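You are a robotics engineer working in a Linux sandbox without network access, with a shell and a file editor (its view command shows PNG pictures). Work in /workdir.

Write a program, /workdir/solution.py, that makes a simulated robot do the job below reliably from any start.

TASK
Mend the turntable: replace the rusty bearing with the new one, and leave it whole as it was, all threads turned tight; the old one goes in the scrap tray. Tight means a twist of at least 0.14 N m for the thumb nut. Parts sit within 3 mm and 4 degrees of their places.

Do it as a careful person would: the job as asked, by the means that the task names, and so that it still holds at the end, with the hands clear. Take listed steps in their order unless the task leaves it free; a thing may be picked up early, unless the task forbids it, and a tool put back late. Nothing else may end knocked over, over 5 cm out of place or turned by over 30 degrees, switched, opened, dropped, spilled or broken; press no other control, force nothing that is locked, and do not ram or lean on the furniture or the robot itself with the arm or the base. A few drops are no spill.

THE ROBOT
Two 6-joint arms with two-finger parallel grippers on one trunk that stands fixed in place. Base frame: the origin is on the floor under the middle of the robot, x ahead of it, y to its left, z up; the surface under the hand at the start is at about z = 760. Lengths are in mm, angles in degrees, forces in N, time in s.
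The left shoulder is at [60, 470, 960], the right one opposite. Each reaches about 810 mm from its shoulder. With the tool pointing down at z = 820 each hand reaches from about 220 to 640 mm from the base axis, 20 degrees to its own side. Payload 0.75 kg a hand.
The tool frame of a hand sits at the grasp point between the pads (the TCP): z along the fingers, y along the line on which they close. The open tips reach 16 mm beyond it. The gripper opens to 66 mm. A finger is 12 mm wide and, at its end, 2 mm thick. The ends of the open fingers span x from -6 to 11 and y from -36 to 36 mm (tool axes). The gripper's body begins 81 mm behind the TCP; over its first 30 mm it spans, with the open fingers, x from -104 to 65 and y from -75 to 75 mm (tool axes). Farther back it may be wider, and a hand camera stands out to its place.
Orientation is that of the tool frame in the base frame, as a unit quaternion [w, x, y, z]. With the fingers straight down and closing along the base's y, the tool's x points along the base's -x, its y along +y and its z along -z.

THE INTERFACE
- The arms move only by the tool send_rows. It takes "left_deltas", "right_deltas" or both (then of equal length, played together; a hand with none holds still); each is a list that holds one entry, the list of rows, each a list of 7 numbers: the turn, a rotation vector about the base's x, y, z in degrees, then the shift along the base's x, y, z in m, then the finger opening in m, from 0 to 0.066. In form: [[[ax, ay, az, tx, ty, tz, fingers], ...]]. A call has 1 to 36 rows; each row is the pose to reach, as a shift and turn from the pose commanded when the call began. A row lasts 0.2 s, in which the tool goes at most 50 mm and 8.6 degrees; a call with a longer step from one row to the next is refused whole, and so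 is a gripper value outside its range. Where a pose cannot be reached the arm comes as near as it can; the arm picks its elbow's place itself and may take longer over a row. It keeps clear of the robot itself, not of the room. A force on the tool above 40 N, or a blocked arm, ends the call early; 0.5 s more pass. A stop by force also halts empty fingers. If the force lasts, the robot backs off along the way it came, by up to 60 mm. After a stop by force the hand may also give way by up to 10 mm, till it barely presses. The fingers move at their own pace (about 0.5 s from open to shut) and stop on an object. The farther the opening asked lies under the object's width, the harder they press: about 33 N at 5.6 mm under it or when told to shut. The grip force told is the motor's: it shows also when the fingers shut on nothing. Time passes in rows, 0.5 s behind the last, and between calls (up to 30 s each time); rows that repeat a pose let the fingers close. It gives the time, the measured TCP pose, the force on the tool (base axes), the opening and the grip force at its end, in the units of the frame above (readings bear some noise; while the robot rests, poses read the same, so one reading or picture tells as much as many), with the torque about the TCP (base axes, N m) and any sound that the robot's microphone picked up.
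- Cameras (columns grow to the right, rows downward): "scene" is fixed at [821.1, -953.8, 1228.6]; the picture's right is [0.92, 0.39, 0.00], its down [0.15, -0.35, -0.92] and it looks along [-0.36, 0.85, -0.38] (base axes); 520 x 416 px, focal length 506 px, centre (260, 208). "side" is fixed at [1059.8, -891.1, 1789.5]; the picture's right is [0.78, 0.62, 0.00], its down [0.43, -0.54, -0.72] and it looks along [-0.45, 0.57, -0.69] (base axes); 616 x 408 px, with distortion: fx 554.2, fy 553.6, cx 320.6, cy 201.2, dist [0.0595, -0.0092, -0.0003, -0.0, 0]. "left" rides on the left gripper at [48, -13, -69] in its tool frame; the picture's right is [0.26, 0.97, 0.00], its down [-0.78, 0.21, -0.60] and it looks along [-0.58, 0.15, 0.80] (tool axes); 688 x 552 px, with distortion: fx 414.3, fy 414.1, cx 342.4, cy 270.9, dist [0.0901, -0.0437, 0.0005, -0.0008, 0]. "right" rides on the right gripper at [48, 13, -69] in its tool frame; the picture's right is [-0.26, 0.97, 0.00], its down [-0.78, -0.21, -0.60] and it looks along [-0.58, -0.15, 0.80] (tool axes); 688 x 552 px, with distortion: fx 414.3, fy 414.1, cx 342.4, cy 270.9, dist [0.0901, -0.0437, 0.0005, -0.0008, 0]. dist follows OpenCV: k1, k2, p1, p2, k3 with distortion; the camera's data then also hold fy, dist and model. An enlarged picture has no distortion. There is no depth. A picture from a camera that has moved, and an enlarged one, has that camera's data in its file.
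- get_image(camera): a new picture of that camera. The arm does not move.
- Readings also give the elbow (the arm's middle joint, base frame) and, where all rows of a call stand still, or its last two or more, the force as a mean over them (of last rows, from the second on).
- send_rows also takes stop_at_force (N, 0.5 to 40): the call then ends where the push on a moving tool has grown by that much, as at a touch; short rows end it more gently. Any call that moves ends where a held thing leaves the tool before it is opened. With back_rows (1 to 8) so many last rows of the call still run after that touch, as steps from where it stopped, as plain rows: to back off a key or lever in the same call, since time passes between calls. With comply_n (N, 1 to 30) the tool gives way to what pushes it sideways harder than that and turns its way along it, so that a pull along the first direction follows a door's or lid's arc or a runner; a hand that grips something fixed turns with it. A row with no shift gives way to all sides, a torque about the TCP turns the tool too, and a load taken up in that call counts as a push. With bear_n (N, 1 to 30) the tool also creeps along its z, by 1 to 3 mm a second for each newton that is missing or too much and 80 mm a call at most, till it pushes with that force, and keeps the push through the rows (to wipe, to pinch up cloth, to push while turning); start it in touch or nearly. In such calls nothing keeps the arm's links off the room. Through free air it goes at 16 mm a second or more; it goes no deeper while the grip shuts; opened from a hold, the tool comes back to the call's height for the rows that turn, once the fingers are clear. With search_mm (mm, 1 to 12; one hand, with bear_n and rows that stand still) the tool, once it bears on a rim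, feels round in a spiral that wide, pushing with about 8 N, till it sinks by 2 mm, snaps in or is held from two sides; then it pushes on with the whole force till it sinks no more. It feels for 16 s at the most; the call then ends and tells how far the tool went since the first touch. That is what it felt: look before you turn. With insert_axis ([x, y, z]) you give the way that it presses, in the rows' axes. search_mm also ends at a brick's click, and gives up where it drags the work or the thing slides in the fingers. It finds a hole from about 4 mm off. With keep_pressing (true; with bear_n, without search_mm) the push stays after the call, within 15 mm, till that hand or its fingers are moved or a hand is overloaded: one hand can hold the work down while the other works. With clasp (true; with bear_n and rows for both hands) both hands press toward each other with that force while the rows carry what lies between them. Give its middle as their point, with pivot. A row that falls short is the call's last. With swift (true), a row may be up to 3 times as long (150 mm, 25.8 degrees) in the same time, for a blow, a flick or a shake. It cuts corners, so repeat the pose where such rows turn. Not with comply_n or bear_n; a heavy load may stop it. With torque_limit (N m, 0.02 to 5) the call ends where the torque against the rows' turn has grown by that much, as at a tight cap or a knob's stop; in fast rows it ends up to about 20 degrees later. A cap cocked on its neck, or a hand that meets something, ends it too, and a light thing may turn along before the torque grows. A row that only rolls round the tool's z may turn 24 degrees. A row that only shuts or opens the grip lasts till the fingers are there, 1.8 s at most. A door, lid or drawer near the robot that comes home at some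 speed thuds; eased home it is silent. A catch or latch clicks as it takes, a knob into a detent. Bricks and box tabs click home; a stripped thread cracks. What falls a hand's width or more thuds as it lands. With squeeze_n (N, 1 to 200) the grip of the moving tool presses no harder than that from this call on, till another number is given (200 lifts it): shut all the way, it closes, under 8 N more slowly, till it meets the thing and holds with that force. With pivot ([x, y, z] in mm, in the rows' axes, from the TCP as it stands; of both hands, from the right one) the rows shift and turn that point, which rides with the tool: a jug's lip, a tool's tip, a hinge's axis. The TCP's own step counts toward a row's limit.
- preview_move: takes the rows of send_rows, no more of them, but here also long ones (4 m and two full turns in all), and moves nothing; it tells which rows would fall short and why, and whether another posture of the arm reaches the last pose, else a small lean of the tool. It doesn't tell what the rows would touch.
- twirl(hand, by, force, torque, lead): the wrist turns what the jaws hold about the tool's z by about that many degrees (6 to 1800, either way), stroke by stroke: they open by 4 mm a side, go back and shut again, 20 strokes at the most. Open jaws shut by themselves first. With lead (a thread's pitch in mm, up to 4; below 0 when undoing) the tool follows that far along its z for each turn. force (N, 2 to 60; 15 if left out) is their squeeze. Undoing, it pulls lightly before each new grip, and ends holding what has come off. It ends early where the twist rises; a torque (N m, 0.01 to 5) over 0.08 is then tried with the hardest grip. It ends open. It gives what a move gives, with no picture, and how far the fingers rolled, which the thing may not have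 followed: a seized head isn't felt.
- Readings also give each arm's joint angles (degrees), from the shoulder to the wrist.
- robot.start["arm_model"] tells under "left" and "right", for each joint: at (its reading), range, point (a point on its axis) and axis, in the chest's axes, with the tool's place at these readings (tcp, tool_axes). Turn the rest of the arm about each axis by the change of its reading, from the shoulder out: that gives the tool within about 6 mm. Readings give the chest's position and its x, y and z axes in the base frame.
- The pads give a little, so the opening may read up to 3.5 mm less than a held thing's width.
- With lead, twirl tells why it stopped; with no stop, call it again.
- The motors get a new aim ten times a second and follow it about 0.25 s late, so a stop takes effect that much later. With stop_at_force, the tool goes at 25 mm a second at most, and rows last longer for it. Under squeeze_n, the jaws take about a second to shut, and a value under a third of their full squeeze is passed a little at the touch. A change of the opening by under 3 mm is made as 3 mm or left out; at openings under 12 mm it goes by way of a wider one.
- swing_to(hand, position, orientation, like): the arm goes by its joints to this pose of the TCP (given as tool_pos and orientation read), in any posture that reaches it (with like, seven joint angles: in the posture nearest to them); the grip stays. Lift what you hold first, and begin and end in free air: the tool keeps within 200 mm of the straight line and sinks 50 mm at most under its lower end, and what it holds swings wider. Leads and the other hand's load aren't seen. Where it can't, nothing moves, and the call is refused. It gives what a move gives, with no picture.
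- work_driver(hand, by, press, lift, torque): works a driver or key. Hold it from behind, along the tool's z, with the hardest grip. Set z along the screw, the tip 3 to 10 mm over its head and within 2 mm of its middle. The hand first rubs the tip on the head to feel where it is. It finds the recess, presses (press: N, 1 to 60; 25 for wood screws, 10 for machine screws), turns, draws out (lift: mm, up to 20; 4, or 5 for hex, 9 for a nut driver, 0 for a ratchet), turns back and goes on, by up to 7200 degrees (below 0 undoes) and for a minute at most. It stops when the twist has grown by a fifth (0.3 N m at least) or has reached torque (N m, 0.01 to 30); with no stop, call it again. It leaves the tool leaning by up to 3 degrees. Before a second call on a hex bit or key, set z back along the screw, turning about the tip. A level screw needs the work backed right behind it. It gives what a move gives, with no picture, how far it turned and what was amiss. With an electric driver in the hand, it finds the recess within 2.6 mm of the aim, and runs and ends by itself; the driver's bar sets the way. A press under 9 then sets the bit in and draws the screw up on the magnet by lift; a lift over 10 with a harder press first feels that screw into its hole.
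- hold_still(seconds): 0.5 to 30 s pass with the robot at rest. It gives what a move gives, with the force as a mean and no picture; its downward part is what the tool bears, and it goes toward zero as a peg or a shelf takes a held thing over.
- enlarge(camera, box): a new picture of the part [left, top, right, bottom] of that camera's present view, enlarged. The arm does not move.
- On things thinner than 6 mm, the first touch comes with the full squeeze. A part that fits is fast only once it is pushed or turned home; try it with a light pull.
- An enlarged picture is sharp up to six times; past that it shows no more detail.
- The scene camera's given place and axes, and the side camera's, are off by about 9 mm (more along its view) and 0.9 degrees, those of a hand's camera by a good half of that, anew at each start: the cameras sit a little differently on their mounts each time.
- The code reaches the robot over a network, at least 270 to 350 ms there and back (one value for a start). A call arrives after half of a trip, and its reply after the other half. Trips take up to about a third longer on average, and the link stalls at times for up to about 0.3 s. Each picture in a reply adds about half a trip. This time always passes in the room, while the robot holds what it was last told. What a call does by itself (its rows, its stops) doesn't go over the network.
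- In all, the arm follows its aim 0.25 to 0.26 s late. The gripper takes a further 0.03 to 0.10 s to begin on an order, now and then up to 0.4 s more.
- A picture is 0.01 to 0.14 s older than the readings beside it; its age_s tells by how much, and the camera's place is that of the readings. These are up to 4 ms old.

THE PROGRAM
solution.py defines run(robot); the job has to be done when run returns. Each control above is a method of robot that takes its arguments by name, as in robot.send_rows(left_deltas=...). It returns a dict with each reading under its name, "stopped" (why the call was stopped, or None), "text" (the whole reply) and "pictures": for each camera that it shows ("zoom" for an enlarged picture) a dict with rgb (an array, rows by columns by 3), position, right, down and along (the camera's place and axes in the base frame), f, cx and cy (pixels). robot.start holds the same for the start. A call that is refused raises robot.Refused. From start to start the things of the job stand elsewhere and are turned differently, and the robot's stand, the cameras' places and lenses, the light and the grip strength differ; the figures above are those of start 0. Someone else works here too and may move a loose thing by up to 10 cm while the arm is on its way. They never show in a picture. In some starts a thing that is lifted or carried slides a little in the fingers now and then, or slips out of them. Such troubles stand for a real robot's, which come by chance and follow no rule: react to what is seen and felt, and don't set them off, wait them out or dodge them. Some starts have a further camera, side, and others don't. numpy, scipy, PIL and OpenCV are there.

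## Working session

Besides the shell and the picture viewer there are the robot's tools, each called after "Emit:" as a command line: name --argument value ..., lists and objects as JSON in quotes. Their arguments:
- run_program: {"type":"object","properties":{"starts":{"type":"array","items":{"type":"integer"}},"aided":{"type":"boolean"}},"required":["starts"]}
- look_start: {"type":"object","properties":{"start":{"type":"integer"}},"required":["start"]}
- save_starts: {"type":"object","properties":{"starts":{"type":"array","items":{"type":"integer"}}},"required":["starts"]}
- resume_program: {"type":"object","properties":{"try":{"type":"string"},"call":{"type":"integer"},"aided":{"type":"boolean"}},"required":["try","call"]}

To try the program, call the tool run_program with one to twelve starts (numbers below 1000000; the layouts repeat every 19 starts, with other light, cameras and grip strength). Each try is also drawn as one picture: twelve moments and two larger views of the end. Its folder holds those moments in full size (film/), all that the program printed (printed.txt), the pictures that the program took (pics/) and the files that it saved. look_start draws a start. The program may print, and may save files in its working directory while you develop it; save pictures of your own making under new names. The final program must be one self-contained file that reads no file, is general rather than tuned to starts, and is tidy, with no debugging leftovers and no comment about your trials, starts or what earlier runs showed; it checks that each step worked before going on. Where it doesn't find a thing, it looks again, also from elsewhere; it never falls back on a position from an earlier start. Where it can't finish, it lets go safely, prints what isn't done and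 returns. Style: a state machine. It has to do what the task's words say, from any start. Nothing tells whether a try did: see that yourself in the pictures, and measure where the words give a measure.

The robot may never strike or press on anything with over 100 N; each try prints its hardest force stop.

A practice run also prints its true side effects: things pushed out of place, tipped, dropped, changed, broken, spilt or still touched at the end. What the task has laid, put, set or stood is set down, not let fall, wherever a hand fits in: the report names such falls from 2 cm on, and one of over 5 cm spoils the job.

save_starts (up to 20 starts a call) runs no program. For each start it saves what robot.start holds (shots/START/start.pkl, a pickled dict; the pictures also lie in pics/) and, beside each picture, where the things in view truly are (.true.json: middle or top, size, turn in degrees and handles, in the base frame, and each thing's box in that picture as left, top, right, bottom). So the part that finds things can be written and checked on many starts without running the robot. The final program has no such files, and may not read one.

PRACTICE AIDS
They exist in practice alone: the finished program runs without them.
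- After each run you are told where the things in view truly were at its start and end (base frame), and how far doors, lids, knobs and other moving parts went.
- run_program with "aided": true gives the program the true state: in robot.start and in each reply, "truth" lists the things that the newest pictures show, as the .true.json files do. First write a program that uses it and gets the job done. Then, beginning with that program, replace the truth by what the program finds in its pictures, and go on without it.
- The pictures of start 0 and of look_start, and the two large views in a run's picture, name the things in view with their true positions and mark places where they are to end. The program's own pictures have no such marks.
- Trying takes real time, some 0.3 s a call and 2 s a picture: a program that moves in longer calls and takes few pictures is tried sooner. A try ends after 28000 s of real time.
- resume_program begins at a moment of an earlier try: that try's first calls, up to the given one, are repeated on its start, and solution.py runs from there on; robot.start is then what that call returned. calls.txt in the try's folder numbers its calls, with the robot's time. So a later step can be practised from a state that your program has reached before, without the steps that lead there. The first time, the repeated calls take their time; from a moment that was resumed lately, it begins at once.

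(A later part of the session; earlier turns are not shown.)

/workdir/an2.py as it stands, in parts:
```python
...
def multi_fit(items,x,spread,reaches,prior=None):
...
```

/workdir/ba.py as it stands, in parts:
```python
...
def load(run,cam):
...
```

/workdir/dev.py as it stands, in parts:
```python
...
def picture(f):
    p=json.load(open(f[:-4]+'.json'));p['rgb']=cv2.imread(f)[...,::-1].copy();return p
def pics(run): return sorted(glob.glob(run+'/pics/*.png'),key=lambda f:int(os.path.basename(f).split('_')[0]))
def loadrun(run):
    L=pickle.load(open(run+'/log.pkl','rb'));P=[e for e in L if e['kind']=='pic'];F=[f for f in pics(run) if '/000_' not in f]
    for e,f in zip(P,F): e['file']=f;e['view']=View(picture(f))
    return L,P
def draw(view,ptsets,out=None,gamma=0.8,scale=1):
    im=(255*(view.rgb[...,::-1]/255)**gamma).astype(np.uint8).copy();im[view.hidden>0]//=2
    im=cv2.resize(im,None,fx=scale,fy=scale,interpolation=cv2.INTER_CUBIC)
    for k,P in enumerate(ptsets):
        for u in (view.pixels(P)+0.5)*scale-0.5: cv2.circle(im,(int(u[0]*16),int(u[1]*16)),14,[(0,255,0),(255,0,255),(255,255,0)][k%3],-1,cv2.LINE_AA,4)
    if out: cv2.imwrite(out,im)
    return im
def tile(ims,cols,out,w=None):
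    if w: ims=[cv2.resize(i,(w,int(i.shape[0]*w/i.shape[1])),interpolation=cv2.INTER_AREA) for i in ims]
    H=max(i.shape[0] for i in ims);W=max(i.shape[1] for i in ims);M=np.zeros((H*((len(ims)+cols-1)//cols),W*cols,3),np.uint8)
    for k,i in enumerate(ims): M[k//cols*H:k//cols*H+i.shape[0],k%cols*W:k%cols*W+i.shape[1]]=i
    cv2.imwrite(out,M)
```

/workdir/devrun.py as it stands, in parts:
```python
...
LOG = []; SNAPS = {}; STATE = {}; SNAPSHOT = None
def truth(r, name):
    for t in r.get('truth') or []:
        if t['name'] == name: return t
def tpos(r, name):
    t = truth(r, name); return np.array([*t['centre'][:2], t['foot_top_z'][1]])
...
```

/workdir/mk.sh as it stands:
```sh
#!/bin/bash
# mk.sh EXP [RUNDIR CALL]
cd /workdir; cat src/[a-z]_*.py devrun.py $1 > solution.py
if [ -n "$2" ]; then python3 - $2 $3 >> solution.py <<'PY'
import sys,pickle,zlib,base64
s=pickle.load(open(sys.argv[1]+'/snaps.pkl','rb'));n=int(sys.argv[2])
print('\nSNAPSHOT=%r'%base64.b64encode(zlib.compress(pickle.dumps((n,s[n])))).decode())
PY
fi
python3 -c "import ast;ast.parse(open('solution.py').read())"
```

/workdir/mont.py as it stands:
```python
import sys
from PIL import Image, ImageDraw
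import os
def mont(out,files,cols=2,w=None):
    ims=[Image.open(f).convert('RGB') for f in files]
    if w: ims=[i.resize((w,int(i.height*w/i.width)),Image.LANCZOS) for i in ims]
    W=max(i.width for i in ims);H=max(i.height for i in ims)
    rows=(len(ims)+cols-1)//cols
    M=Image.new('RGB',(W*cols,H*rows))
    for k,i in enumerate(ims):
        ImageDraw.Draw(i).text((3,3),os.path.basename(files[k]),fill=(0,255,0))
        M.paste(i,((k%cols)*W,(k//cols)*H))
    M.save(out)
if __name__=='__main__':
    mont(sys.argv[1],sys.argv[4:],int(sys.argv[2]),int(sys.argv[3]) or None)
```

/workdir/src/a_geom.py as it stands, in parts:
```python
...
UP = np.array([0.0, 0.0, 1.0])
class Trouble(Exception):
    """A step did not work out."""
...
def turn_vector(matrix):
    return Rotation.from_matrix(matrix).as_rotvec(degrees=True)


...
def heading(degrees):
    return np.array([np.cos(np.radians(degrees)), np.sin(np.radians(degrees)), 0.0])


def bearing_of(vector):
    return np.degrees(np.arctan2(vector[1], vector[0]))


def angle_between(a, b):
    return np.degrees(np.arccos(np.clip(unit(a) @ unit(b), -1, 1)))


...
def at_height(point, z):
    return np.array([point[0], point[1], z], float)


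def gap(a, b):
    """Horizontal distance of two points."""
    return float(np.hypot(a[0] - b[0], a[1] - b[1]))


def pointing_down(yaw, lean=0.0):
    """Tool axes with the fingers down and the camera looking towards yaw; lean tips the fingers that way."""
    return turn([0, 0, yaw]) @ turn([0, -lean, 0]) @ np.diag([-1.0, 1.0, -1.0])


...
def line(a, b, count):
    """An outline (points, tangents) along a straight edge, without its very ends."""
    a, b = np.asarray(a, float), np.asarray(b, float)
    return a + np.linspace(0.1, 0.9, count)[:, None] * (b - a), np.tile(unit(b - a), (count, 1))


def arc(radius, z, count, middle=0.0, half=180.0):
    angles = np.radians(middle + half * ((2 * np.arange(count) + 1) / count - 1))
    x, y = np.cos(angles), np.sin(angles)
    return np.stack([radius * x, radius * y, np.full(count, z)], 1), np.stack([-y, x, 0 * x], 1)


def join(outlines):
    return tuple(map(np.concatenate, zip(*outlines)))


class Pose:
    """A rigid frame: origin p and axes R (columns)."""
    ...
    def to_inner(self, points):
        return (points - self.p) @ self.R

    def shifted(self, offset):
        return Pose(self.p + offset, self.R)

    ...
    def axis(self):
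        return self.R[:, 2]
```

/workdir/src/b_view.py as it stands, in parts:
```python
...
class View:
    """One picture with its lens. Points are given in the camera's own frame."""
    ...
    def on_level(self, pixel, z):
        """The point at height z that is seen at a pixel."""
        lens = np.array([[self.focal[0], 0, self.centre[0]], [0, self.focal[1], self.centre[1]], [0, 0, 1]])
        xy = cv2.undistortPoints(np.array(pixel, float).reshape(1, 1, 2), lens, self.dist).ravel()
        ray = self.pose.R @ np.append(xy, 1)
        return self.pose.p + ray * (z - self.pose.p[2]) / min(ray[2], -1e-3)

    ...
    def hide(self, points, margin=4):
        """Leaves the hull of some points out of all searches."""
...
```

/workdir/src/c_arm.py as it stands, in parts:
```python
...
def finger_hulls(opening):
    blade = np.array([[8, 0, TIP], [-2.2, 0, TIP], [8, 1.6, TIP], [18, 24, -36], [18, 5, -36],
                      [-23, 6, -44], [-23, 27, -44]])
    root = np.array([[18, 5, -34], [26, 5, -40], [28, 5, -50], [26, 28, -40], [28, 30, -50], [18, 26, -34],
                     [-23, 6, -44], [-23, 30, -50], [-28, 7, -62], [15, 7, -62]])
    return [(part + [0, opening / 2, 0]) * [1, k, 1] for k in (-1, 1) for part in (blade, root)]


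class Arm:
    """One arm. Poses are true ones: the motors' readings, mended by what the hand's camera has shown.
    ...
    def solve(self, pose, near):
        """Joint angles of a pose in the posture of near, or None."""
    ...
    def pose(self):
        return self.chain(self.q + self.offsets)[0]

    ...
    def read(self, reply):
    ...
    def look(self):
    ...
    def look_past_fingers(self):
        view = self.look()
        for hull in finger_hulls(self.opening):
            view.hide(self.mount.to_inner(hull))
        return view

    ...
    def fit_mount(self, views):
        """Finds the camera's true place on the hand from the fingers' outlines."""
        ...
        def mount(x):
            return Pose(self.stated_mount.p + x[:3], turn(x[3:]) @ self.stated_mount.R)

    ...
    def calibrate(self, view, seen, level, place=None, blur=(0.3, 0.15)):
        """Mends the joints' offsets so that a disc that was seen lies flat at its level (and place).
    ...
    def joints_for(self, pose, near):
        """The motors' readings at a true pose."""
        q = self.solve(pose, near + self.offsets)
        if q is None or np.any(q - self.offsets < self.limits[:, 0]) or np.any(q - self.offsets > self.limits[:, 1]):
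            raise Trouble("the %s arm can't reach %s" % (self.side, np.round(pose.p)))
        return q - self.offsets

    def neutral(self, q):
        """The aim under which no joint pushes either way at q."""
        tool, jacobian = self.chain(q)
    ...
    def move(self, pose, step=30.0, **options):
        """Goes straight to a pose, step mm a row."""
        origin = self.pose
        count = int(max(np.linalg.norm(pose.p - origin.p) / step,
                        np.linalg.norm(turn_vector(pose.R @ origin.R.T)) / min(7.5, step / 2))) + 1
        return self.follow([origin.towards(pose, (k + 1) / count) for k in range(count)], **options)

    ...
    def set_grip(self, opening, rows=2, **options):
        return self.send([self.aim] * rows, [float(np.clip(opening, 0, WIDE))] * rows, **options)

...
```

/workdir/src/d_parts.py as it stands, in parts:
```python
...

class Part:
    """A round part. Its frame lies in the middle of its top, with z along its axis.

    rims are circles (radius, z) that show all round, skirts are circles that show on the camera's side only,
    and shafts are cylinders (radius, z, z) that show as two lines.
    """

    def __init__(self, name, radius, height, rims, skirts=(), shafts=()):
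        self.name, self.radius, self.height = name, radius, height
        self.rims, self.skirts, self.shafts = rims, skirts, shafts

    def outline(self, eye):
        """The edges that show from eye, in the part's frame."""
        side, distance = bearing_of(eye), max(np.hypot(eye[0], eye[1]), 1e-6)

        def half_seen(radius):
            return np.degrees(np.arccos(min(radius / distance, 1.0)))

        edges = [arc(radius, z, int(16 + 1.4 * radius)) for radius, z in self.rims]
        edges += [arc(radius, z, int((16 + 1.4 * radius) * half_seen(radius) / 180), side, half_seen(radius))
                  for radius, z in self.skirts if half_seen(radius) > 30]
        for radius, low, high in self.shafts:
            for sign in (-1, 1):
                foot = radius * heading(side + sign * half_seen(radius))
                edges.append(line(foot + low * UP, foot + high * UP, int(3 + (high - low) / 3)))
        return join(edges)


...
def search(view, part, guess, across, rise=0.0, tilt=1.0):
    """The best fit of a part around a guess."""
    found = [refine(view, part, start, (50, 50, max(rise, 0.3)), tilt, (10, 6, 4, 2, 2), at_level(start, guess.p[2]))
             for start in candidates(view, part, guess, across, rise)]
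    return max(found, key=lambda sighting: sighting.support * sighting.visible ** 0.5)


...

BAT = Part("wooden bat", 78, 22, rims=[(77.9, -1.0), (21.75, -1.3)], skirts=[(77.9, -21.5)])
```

View /workdir/tmp/a.png

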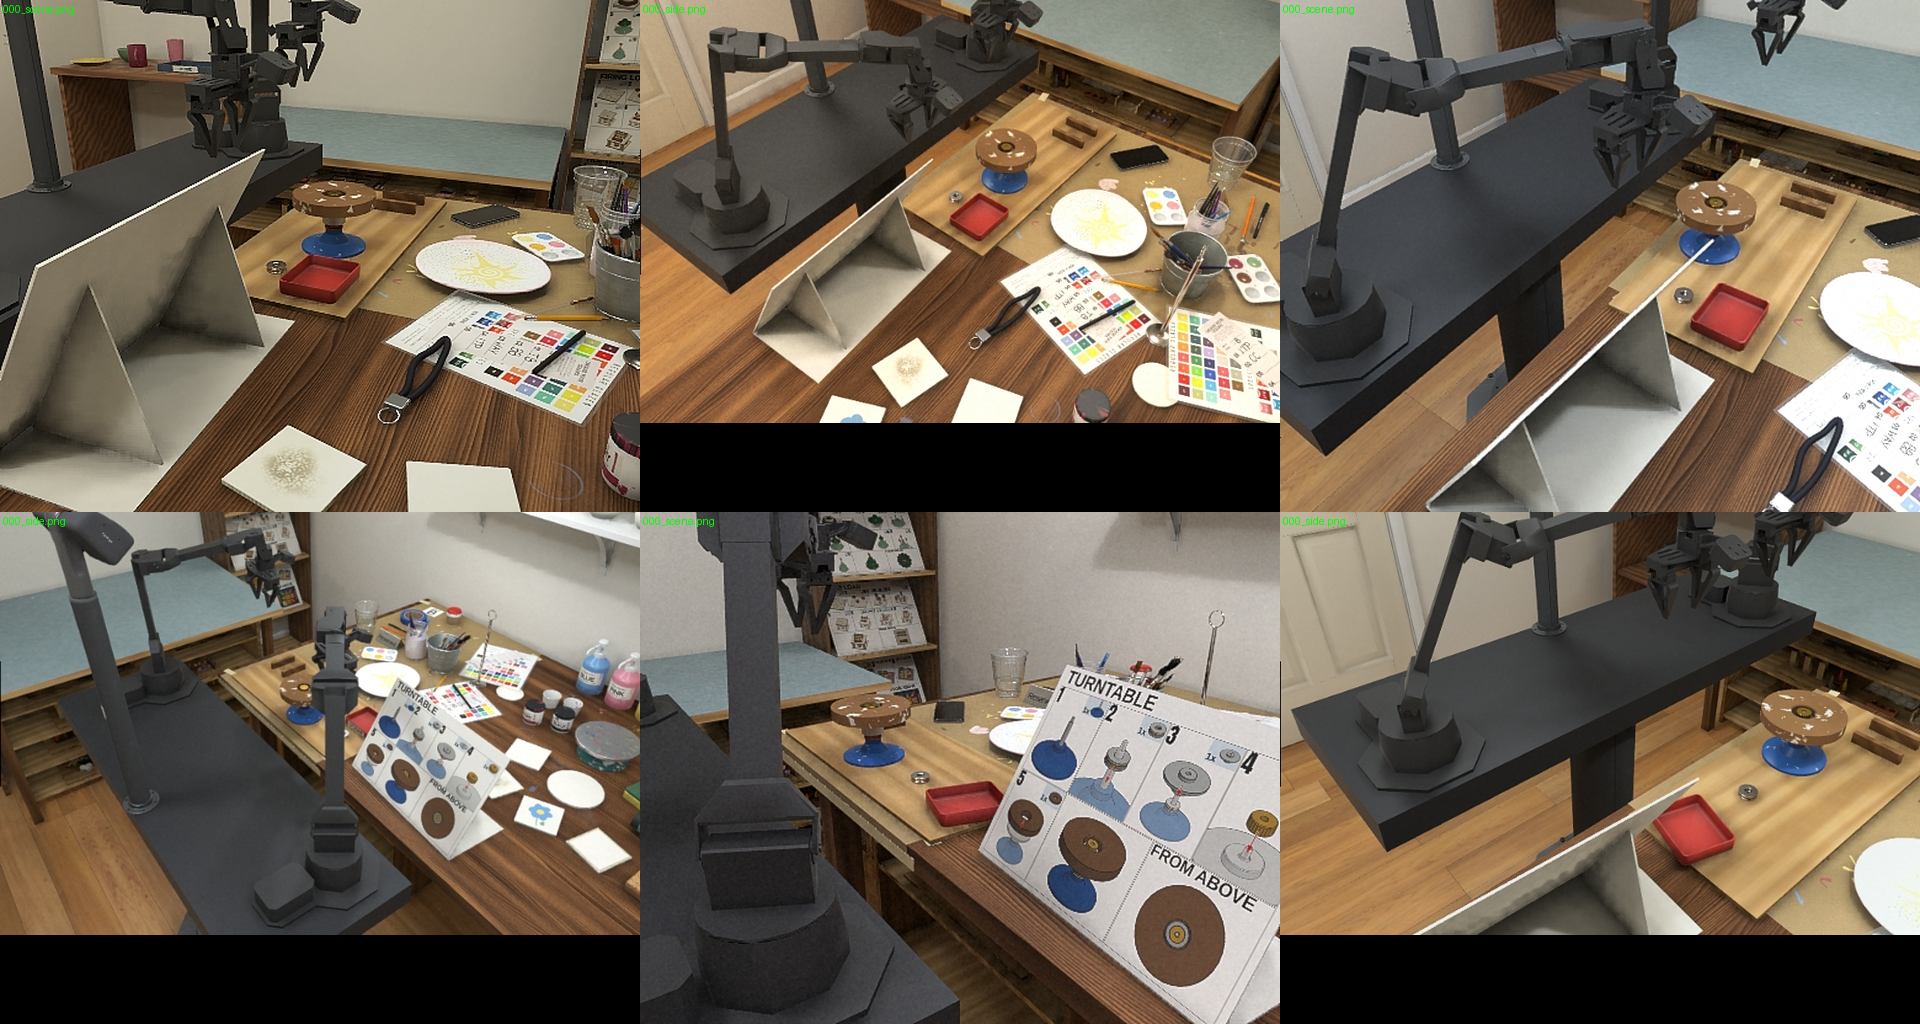

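```bash
cd /workdir
cat > an6.py <<'E'
from dev import *
from an2 import multi_fit
L,P=loadrun('runs/016_start8')
# pair pictures with left files
F=[f for f in pics('runs/016_start8') if 'left' in f]
V={}
for e,f in zip(P,F):
    v=View(picture(f));v.pose=Pose(*e['cam']);v.mount=Pose(*e['mount']);v.opening=e['w']
    for h in finger_hulls(e['w']): v.hide(v.mount.to_inner(h))
    V[int(os.path.basename(f)[:3])]=v
def measure(ids,centre,rims,skirts,shafts,out,reaches=(8,5,3,2,2),free=1.0,sd=3):
    n=len(ids);x0=np.r_[np.zeros(3*n),np.ravel(rims),np.ravel(skirts),[s[0] for s in shafts]]
    def mk(k,v):
        def sh(x):
            y=x[3*n:];a=2*len(rims);b=a+2*len(skirts)
            c=centre+x[3*k:3*k+3];eye=v.pose.p-centre;side=bearing_of(eye);E=[]
            d=np.hypot(*eye[:2])
            for r,z in y[:a].reshape(-1,2): E.append(arc(r,z,60))
            for (r,z),(r0,_) in zip(y[a:b].reshape(-1,2),skirts): E.append(arc(r,z,40,side,max(5,np.degrees(np.arccos(min(r0/d,1))))))
            for r,(r0,lo,hi) in zip(y[b:],shafts):
                for s in(-1,1):
                    f=r*heading(side+s*np.degrees(np.arccos(r0/d)));E.append(line(f+lo*UP,f+hi*UP,12))
            p,t=join(E);return v.pose.to_inner(p+c),t@v.pose.R
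        return sh
    items=[(V[i],mk(k,V[i])) for k,i in enumerate(ids)]
    x,s=multi_fit(items,x0,np.r_[[free]*3*n,[sd]*(len(x0)-3*n)],reaches)
    print(x[:3*n].reshape(-1,3));y=x[3*n:];a=2*len(rims);b=a+2*len(skirts);print('rims',y[:a].reshape(-1,2).tolist(),'\nskirts',y[a:b].reshape(-1,2),'shafts',y[b:]);print('sd',s[3*n:])
    tile([draw(v,[sh(x)[0]]) for v,sh in items],3,out,640)
    return x
if __name__=='__main__':
    print({k:v.pose.p.round(0).tolist() for k,v in V.items()})
    place=np.array([436.97,81.28,0])
    measure([209,211,213,215,220,243],place,[(61,775),(26,785),(17,821),(2.9,877)],[(17.4,810.5)],[(6,835,862),(4,868,875)],'tmp/a.png',(14,10,8,5,3,2,2),0.5)
E
python3 an6.py
```

```text
{128: [468.0, 41.0, 966.0], 130: [468.0, 41.0, 975.0], 132: [467.0, 42.0, 986.0], 135: [344.0, 218.0, 988.0], 138: [343.0, 218.0, 871.0], 152: [342.0, 219.0, 860.0], 154: [342.0, 219.0, 899.0], 159: [333.0, 75.0, 998.0], 161: [393.0, 111.0, 968.0], 177: [396.0, 110.0, 943.0], 180: [396.0, 110.0, 943.0], 193: [396.0, 110.0, 1016.0], 196: [290.0, 309.0, 906.0], 205: [285.0, 311.0, 944.0], 209: [335.0, 72.0, 993.0], 211: [427.0, 191.0, 979.0], 213: [393.0, 112.0, 965.0], 215: [395.0, 111.0, 930.0], 220: [396.0, 109.0, 897.0], 222: [397.0, 109.0, 897.0], 225: [397.0, 109.0, 901.0], 228: [396.0, 110.0, 908.0], 231: [396.0, 109.0, 922.0], 234: [397.0, 109.0, 937.0], 237: [397.0, 110.0, 952.0], 240: [396.0, 110.0, 967.0], 243: [396.0, 110.0, 981.0], 245: [394.0, 135.0, 983.0], 247: [356.0, 72.0, 979.0]}
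inl 0.9 med 0.3
[[-0.99  0.77 -0.21]
 [-0.54 -0.07 -0.71]
 [-0.31 -0.19  0.41]
 [ 0.22  0.13  0.3 ]
 [ 0.19 -0.04  0.02]
 [ 1.02 -1.03  0.32]]
rims [[61.80595221731445, 775.1533906953691], [29.77956416007777, 786.8092957118123], [17.226435412505314, 821.5669689462125], [2.865565791663343, 877.8264864693552]] 
skirts [[ 17.27 811.49]] shafts [5.95 4.  ]
sd [0.07 0.2  0.03 0.19 0.02 0.16 0.01 0.11 0.03 0.18 0.01 0.01]
```

View /workdir/tmp/a.png

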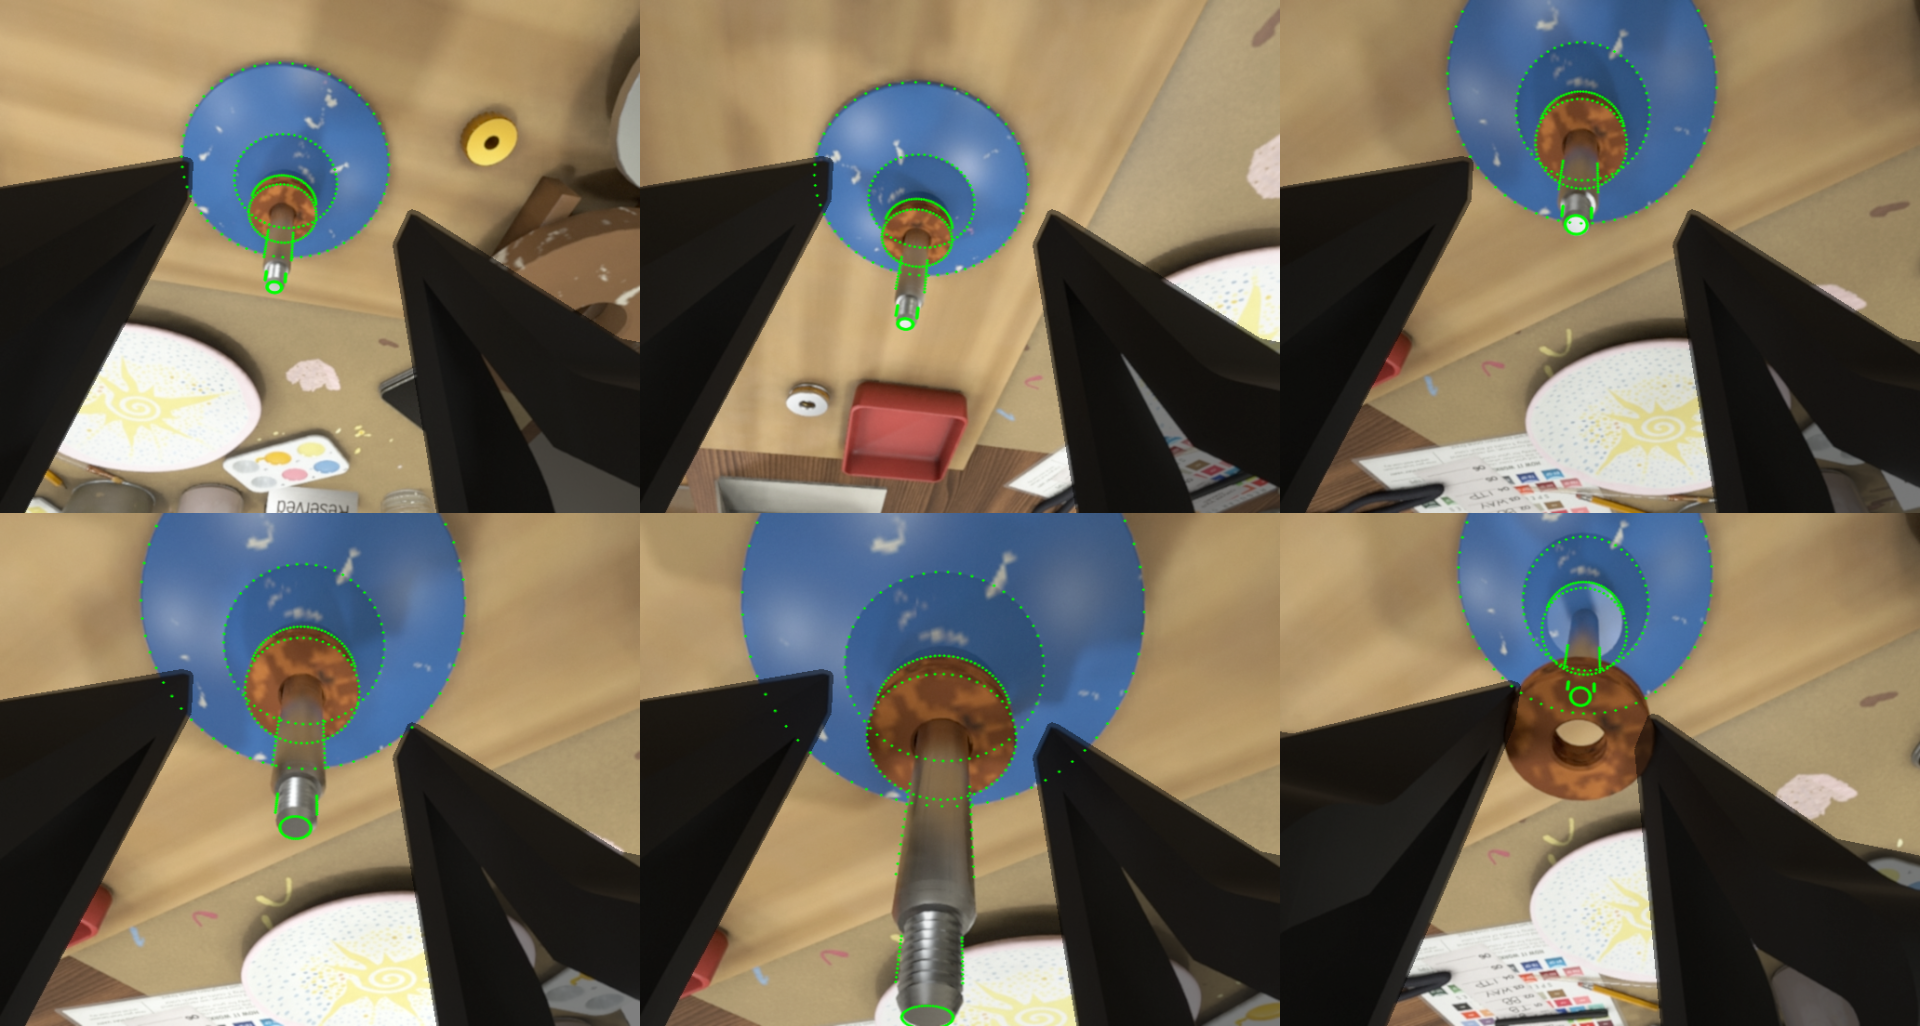

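```bash
cd /workdir && cat > an7.py <<'E'
from an6 import *
place=np.array([436.97,81.28,0])
print('plate');measure([132,159,161,177],place,[(55.7,856.5),(20.5,865.6),(6.5,865.6),(2.87,877.6)],[],[],'tmp/a.png',(8,5,3,2,2),0.5,1)
print('nut');c=V[154].on_level((323,187),782);print(c);measure([152,154,159,209,205,247],c*[1,1,0],[(12.9,782),(4,782)],[(13.6,770)],[],'tmp/b.png',(14,10,8,5,3,2,2),3,.5)
print('shoulder');measure([237,240,243,245],place,[(61.8,775.1),(29.8,786.8),(17,810.6)],[],[],'tmp/c.png',(8,5,3,2,2),1,.5)
E
python3 an7.py; python3 mont.py tmp/d.png 1 1500 tmp/a.png tmp/b.png
```

```text
plate
inl 0.86 med 0.28
[[-0.58 -0.46  0.3 ]
 [-0.48  0.7  -0.53]
 [ 0.18 -0.63  0.03]
 [ 0.21 -0.16  0.22]]
rims [[54.93060598035911, 856.7639492515746], [20.535015903337325, 864.6238410052794], [6.385543852288042, 866.2893312964707], [2.901864755683034, 877.7165846911209]] 
skirts [] shafts []
sd [0.07 0.15 0.03 0.14 0.01 0.14 0.01 0.13]
nut
[385.17 188.55 782.  ]
inl 0.98 med 0.14
[[ 0.66 -0.1   0.74]
 [ 0.3  -0.1   0.76]
 [ 0.67 -0.12  0.24]
 [ 0.6  -0.31  0.32]
 [ 0.33 -0.39 -2.01]
 [ 0.6  -0.44  0.44]]
rims [[12.947822325354116, 781.8939163502299], [3.9540925776884546, 781.95236820514]] 
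skirts [[ 13.53 770.17]] shafts []
sd [0.03 0.12 0.01 0.12 0.05 0.13]
shoulder
inl 0.93 med 0.17
[[ 0.06 -0.29  0.14]
 [ 0.03 -0.4   0.17]
 [-0.12 -0.41  0.04]
 [-0.39 -0.18 -0.21]]
rims [[61.888386406659876, 775.0282600861972], [29.84949587828136, 786.5444586753522], [15.91189044800642, 810.9628238446176]] 
skirts [] shafts []
sd [0.07 0.14 0.04 0.13 0.02 0.12]
```

View /workdir/tmp/d.png

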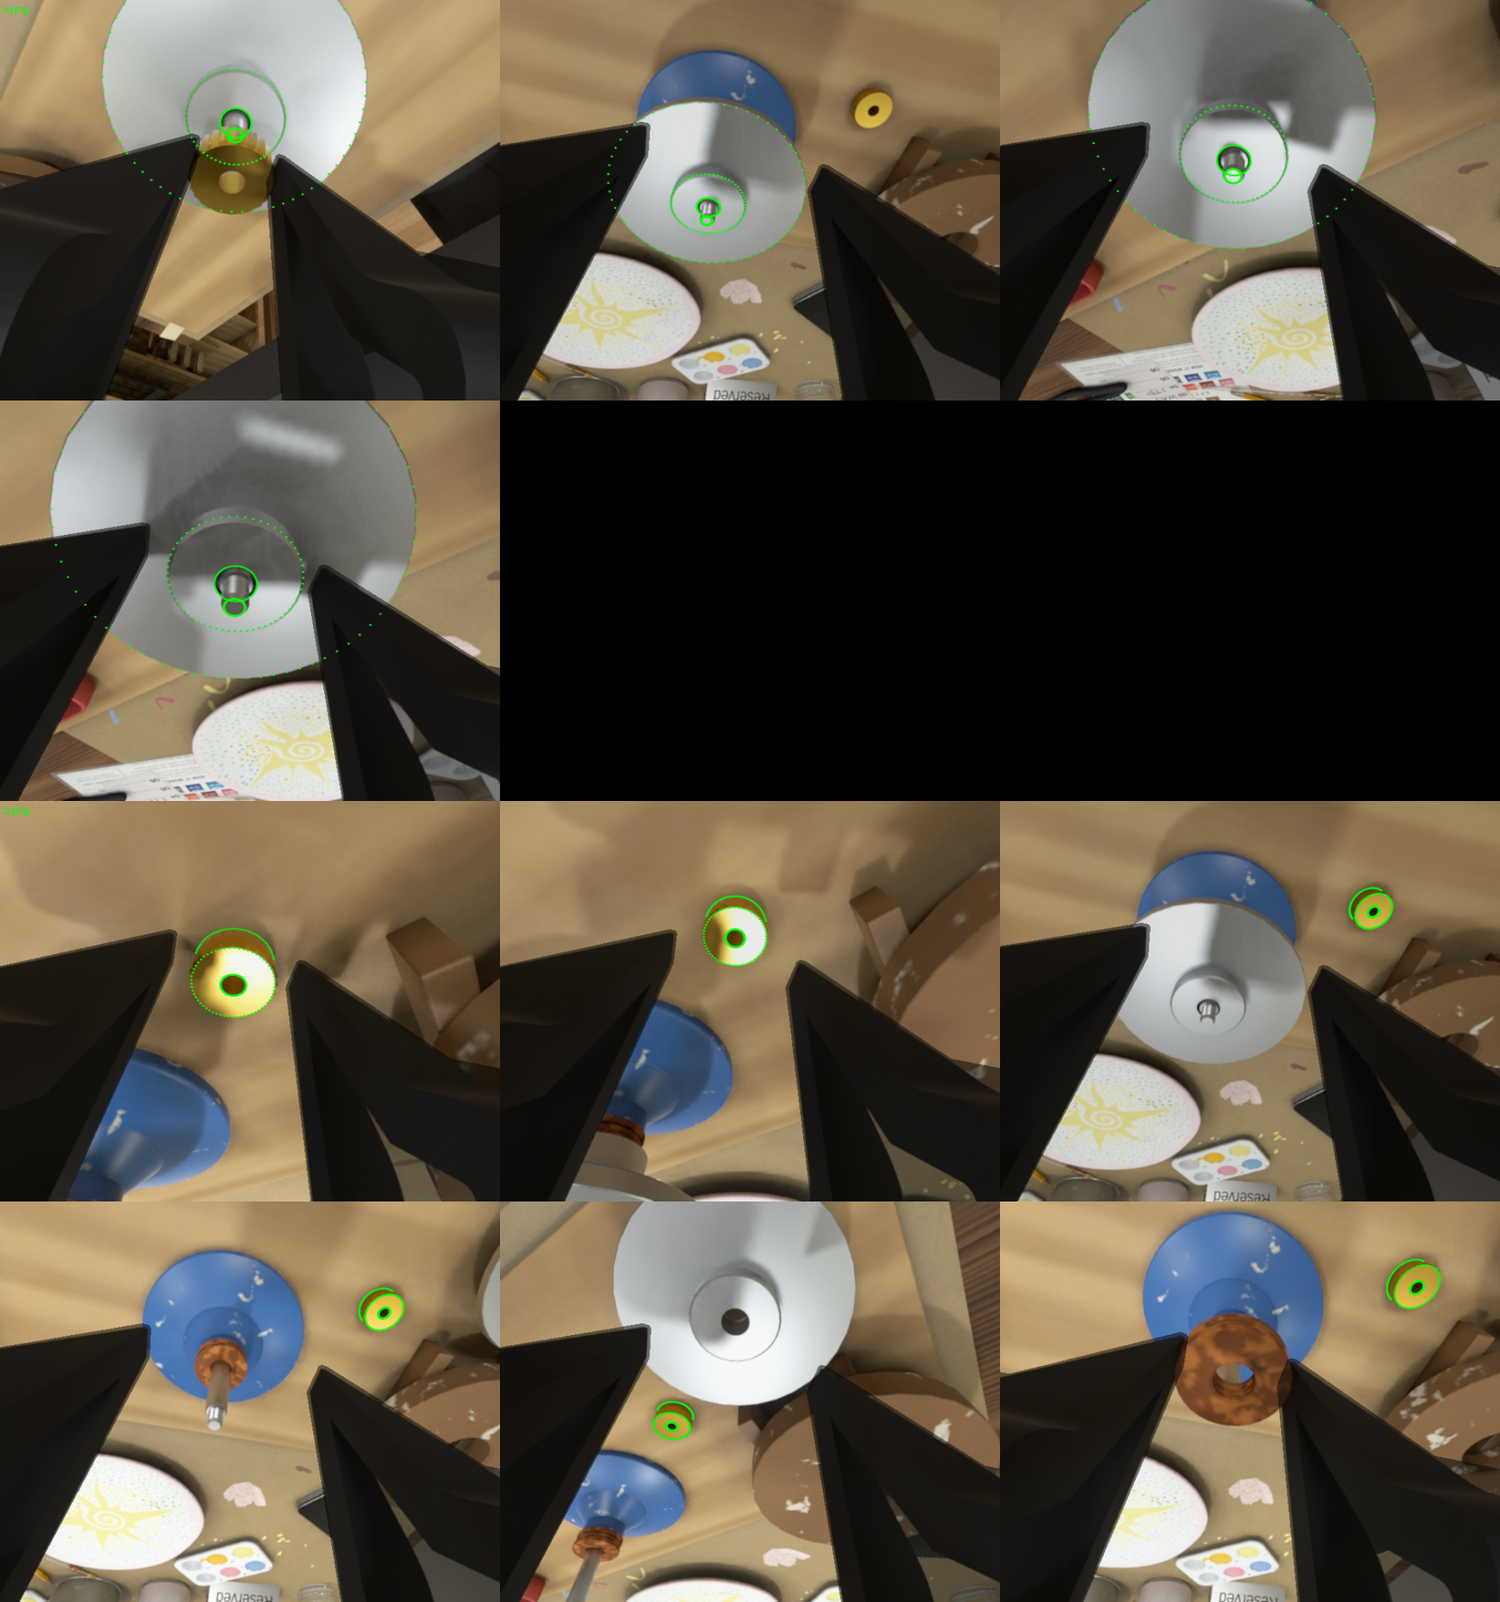

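```bash
cd /workdir
python3 - <<'E'
import pickle,cv2
s=pickle.load(open('shots/3/start.pkl','rb'));m=s['arm_model']['left']
for k,v in m.items(): print(k,v)
a=cv2.imread('runs/016_start8/pics/196_left.png')[100:340,200:440];b=cv2.imread('runs/016_start8/pics/193_left.png')[100:340,200:440];c=cv2.imread('runs/016_start8/pics/177_left.png')[100:340,200:440]
import numpy as np
cv2.imwrite('tmp/a.png',cv2.resize((255*(np.hstack([a,b,c])/255.)**.7).astype('uint8'),None,fx=2.6,fy=2.6,interpolation=cv2.INTER_CUBIC))
E
```

```text
at [51.35, 14.21, 0.0, 74.35, -0.01, 92.14, 51.29]
range [[-175.0, 175.0], [-104.0, 70.0], [0.0, 0.0], [2.0, 178.0], [-175.0, 175.0], [-105.0, 126.0], [-175.0, 175.0]]
point [[60.0, 470.0, -48.0], [60.0, 470.0, 0.0], [60.0, 470.0, 0.0], [142.0, 367.4, 276.2], [266.9, 211.2, 281.2], [329.3, 133.2, 283.7], [328.5, 134.2, 179.0]]
axis [[0.0, 0.0, -1.0], [0.781, 0.6245, 0.0], [0.0, 0.0, 0.0], [0.781, 0.6245, 0.0], [-0.6243, 0.7808, -0.025], [0.781, 0.6245, 0.0002], [0.0076, -0.0098, 0.9999]]
slides [False, False, False, False, False, False, False]
tcp [327.9, 135.1, 84.0]
tool_axes [[-1.0, 0.0003, 0.0068], [0.0004, 1.0, 0.0098], [-0.0068, 0.0098, -0.9999]]
```

View /workdir/tmp/a.png

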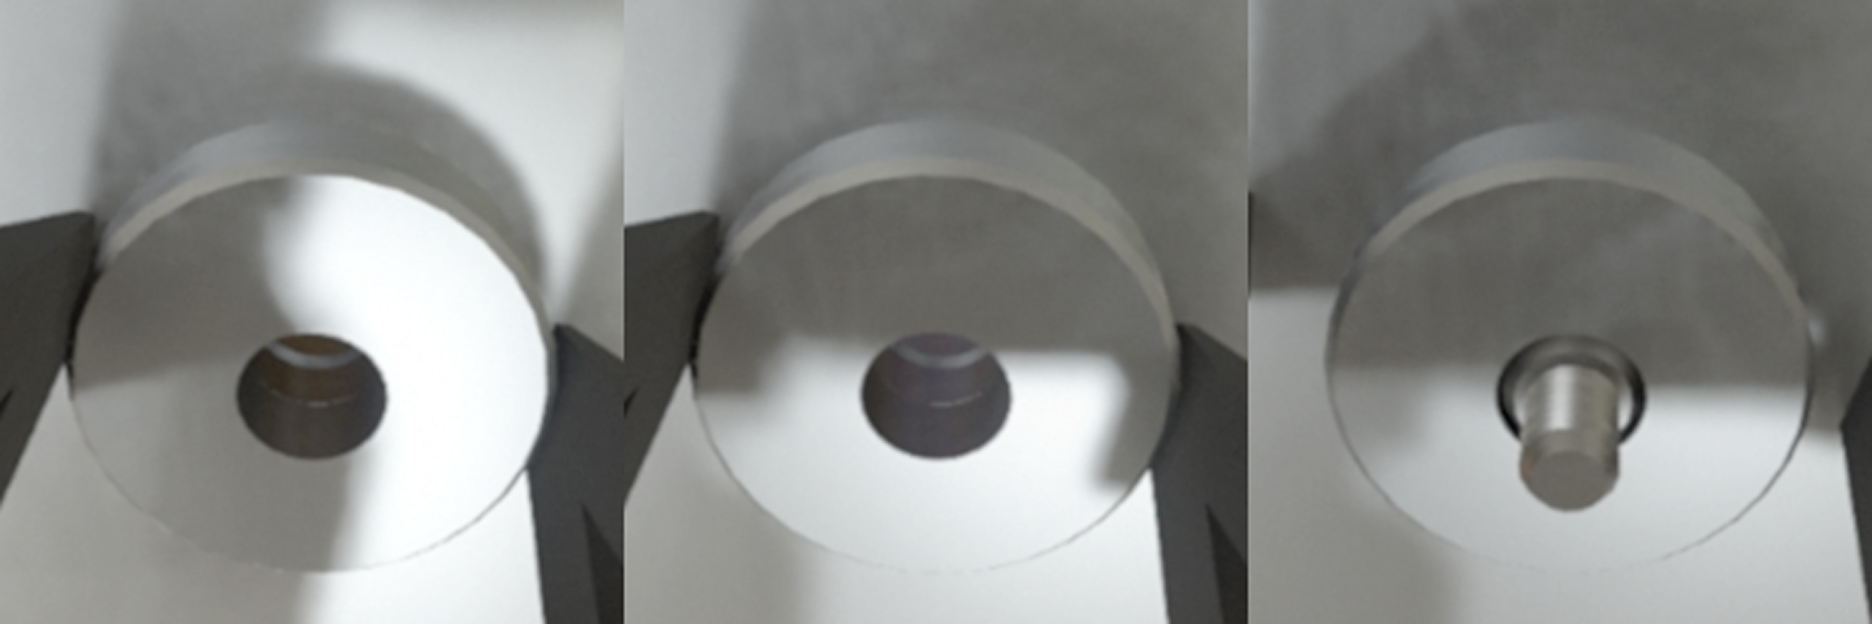

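```bash
cd /workdir && cp -r src tmp/src_old && python3 - <<'E'
import re
s=open('src/d_parts.py').read()
a=s.index('class Part:');b=s.index('    def outline(self, eye)')
s=s[:a]+'''BOARD_TOP = 770.0

# How a part is gripped: its width, the opening on the way in, how far the tips go below its top,
# where its axis lies in the tool's x and y, and its weight.
Grip = namedtuple("Grip", "width opening depth x y weight")


class Part:
    """A round part. Its frame lies in the middle of its top, with z along its axis.

    seat is the height of its top over the board when it is mounted. rims are circles (radius, z) that show all
    round, skirts are circles that show on the camera's side only, and shafts are cylinders (radius, z, z).
    """

    def __init__(self, name, radius, height, seat, rims, skirts=(), shafts=(), grip=None, colour=None):
        self.name, self.radius, self.height, self.seat, self.grip = name, radius, height, seat, grip
        self.rims, self.skirts, self.shafts, self.colour = rims, skirts, shafts, colour
        self.body = np.vstack([arc(r, z, int(6 + 0.7 * r))[0] for rim, z in rims for r in np.arange(rim, 0, -14)])

'''+s[b:]
a=s.index('BAT = Part')
s=s[:a]+'''FOOT = Part("foot", 62, 107, 107, rims=[(61.85, -102.6), (29.8, -91.0), (2.87, 0)],
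            shafts=[(5.95, -42, -15), (4.0, -9, -2)])
OLD = Part("rusty bearing", 17.5, 11, 51, rims=[(17.25, 0), (6.4, 0)], skirts=[(17.3, -10.3)],
           grip=Grip(34, 54, 8.5, 2.9, 0, 0.5))
NEW = Part("new bearing", 17.5, 11, 51, rims=OLD.rims, skirts=OLD.skirts, grip=OLD.grip)
PLATE = Part("plate", 56, 44, 95, rims=[(54.95, -9.0), (19.8, 0), (6.4, 0)], skirts=[(21.0, -1.2)],
             grip=Grip(41.5, 58, 7, 2.9, 0, 3.5))
NUT = Part("thumb nut", 14, 12, 108, rims=[(12.95, 0), (3.95, 0)], skirts=[(13.5, -11.7)],
           grip=Grip(26.5, 42, 9.5, 0, 0, 0.4))
BAT = Part("wooden bat", 78, 22, 108, rims=[(77.9, -1.0), (21.75, -1.3)], skirts=[(77.9, -21.5)],
           grip=Grip(56.3, 61, 7, 2.9, -50.5, 3.8))
'''
open('src/d_parts.py','w').write(s)
s=open('src/c_arm.py').read()
s=s.replace('''        q = self.solve(pose, near + self.offsets)
        if q is None or np.any(q - self.offsets < self.limits[:, 0]) or np.any(q - self.offsets > self.limits[:, 1]):
            raise Trouble("the %s arm can't reach %s" % (self.side, np.round(pose.p)))
        return q - self.offsets
''','''        q = self.solve(pose, near + self.offsets)
        if q is not None:
            q = wrapped(q - self.offsets)
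        if q is None or np.any(q < self.limits[:, 0]) or np.any(q > self.limits[:, 1]):
            raise Trouble("the %s arm can't reach %s" % (self.side, np.round(pose.p)))
        return q
''')
open('src/c_arm.py','w').write(s)
s=open('src/a_geom.py').read()
s=s.replace('''def angle_between''','''def wrapped(degrees):
    return (degrees + 180) % 360 - 180


def angle_between''')
open('src/a_geom.py','w').write(s)
E
cat > e13.py <<'E'
SIGHT=np.array([-0.36,0,0.933])
def viewpoint(point,distance,yaw,lean):
    R=pointing_down(yaw,lean);return Pose(point-R@(np.array([48,0,-69.])+distance*SIGHT),R)
def reaches(A,pose): return np.linalg.norm(pose.p-200*pose.axis-A.shoulder)<585
def look_at(A,point,distance,skew=0,low=0):
    radial=bearing_of(point-A.shoulder)
    for lean in (0,8,16,24,32,40):
        for d in distance+np.arange(0,200,20):
            P=viewpoint(point,d,radial+skew,lean)
            if P.p[2]>=low: break
        if reaches(A,P): break
    A.move(P,45);v=A.look_past_fingers();LOG[-1]['lean']=lean;return v
def main(robot):
    L=Arm(robot,'left');R=Arm(robot,'right');S=robot.start
    c=tpos(S,'wooden bat');print('true',c)
    park=lambda A:A.move(Pose([150,260*A.outward,1080],pointing_down(-45*A.outward)),45)
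    R.move(Pose(at_height(R.pose.p,1080),pointing_down(0)));park(R)
    place=None
    for A,first in((L,[390,80,770.]),(R,[400,-130,770.])):
        first=np.array(first);v1=look_at(A,first,385,25*A.outward);A.set_grip(30);v2=A.look();v1.hidden[:]=0;v1.fields={}
        print('mount',A.fit_mount([v1,v2]),A.mount.p,turn_vector(A.mount.R@A.stated_mount.R.T));A.set_grip(66)
        if A is L:
            v=A.look_past_fingers();t=time.process_time();s=search(v,BAT,Pose([390,80,878]),150,20,5);print('bat',s.pose.p,s.support,s.visible,time.process_time()-t)
            g=A.calibrate(v,s.pose,878)
        for d,skew in (((190,45),(190,-45),(150,0)) if A is L else ((200,-25),(200,25),(200,0))):
            v=look_at(A,g.p,d,skew,0 if A is L else 1000);s=search(v,BAT,g,35,20,5)
            g2=A.calibrate(v,s.pose,878,place,(0.3 if A is L else 1.0,0.15));place=g2.p if A is L else place;g=Pose(place)
            print('  ',A.side,LOG[-1]['lean'],s.pose.p-c,'%.2f %.2f'%(s.support,s.visible),g2.p-c,g2.axis,A.offsets)
        A.move(A.pose.shifted([-50,50*A.outward,70]),45)
        for p in ([(450,300),(300,250),(540,120),(390,80)] if A is L else [(400,-130),(300,-100),(540,-130)]):
            look_at(A,np.array([*p,770.]),385,(25 if p[1]<150 else 0)*A.outward);LOG[-1]['tag']='over'
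        if A is R:
            n=tpos(S,'new bearing')
            if n[1]>truth(S,'repair board')['centre'][1]-200 and gap(n,c)>150:
                look_at(A,n,300,0);look_at(A,n,130,0);LOG[-1]['tag']='new'
        else: park(A)
E
./mk.sh e13.py
```

```text
(no output)
```

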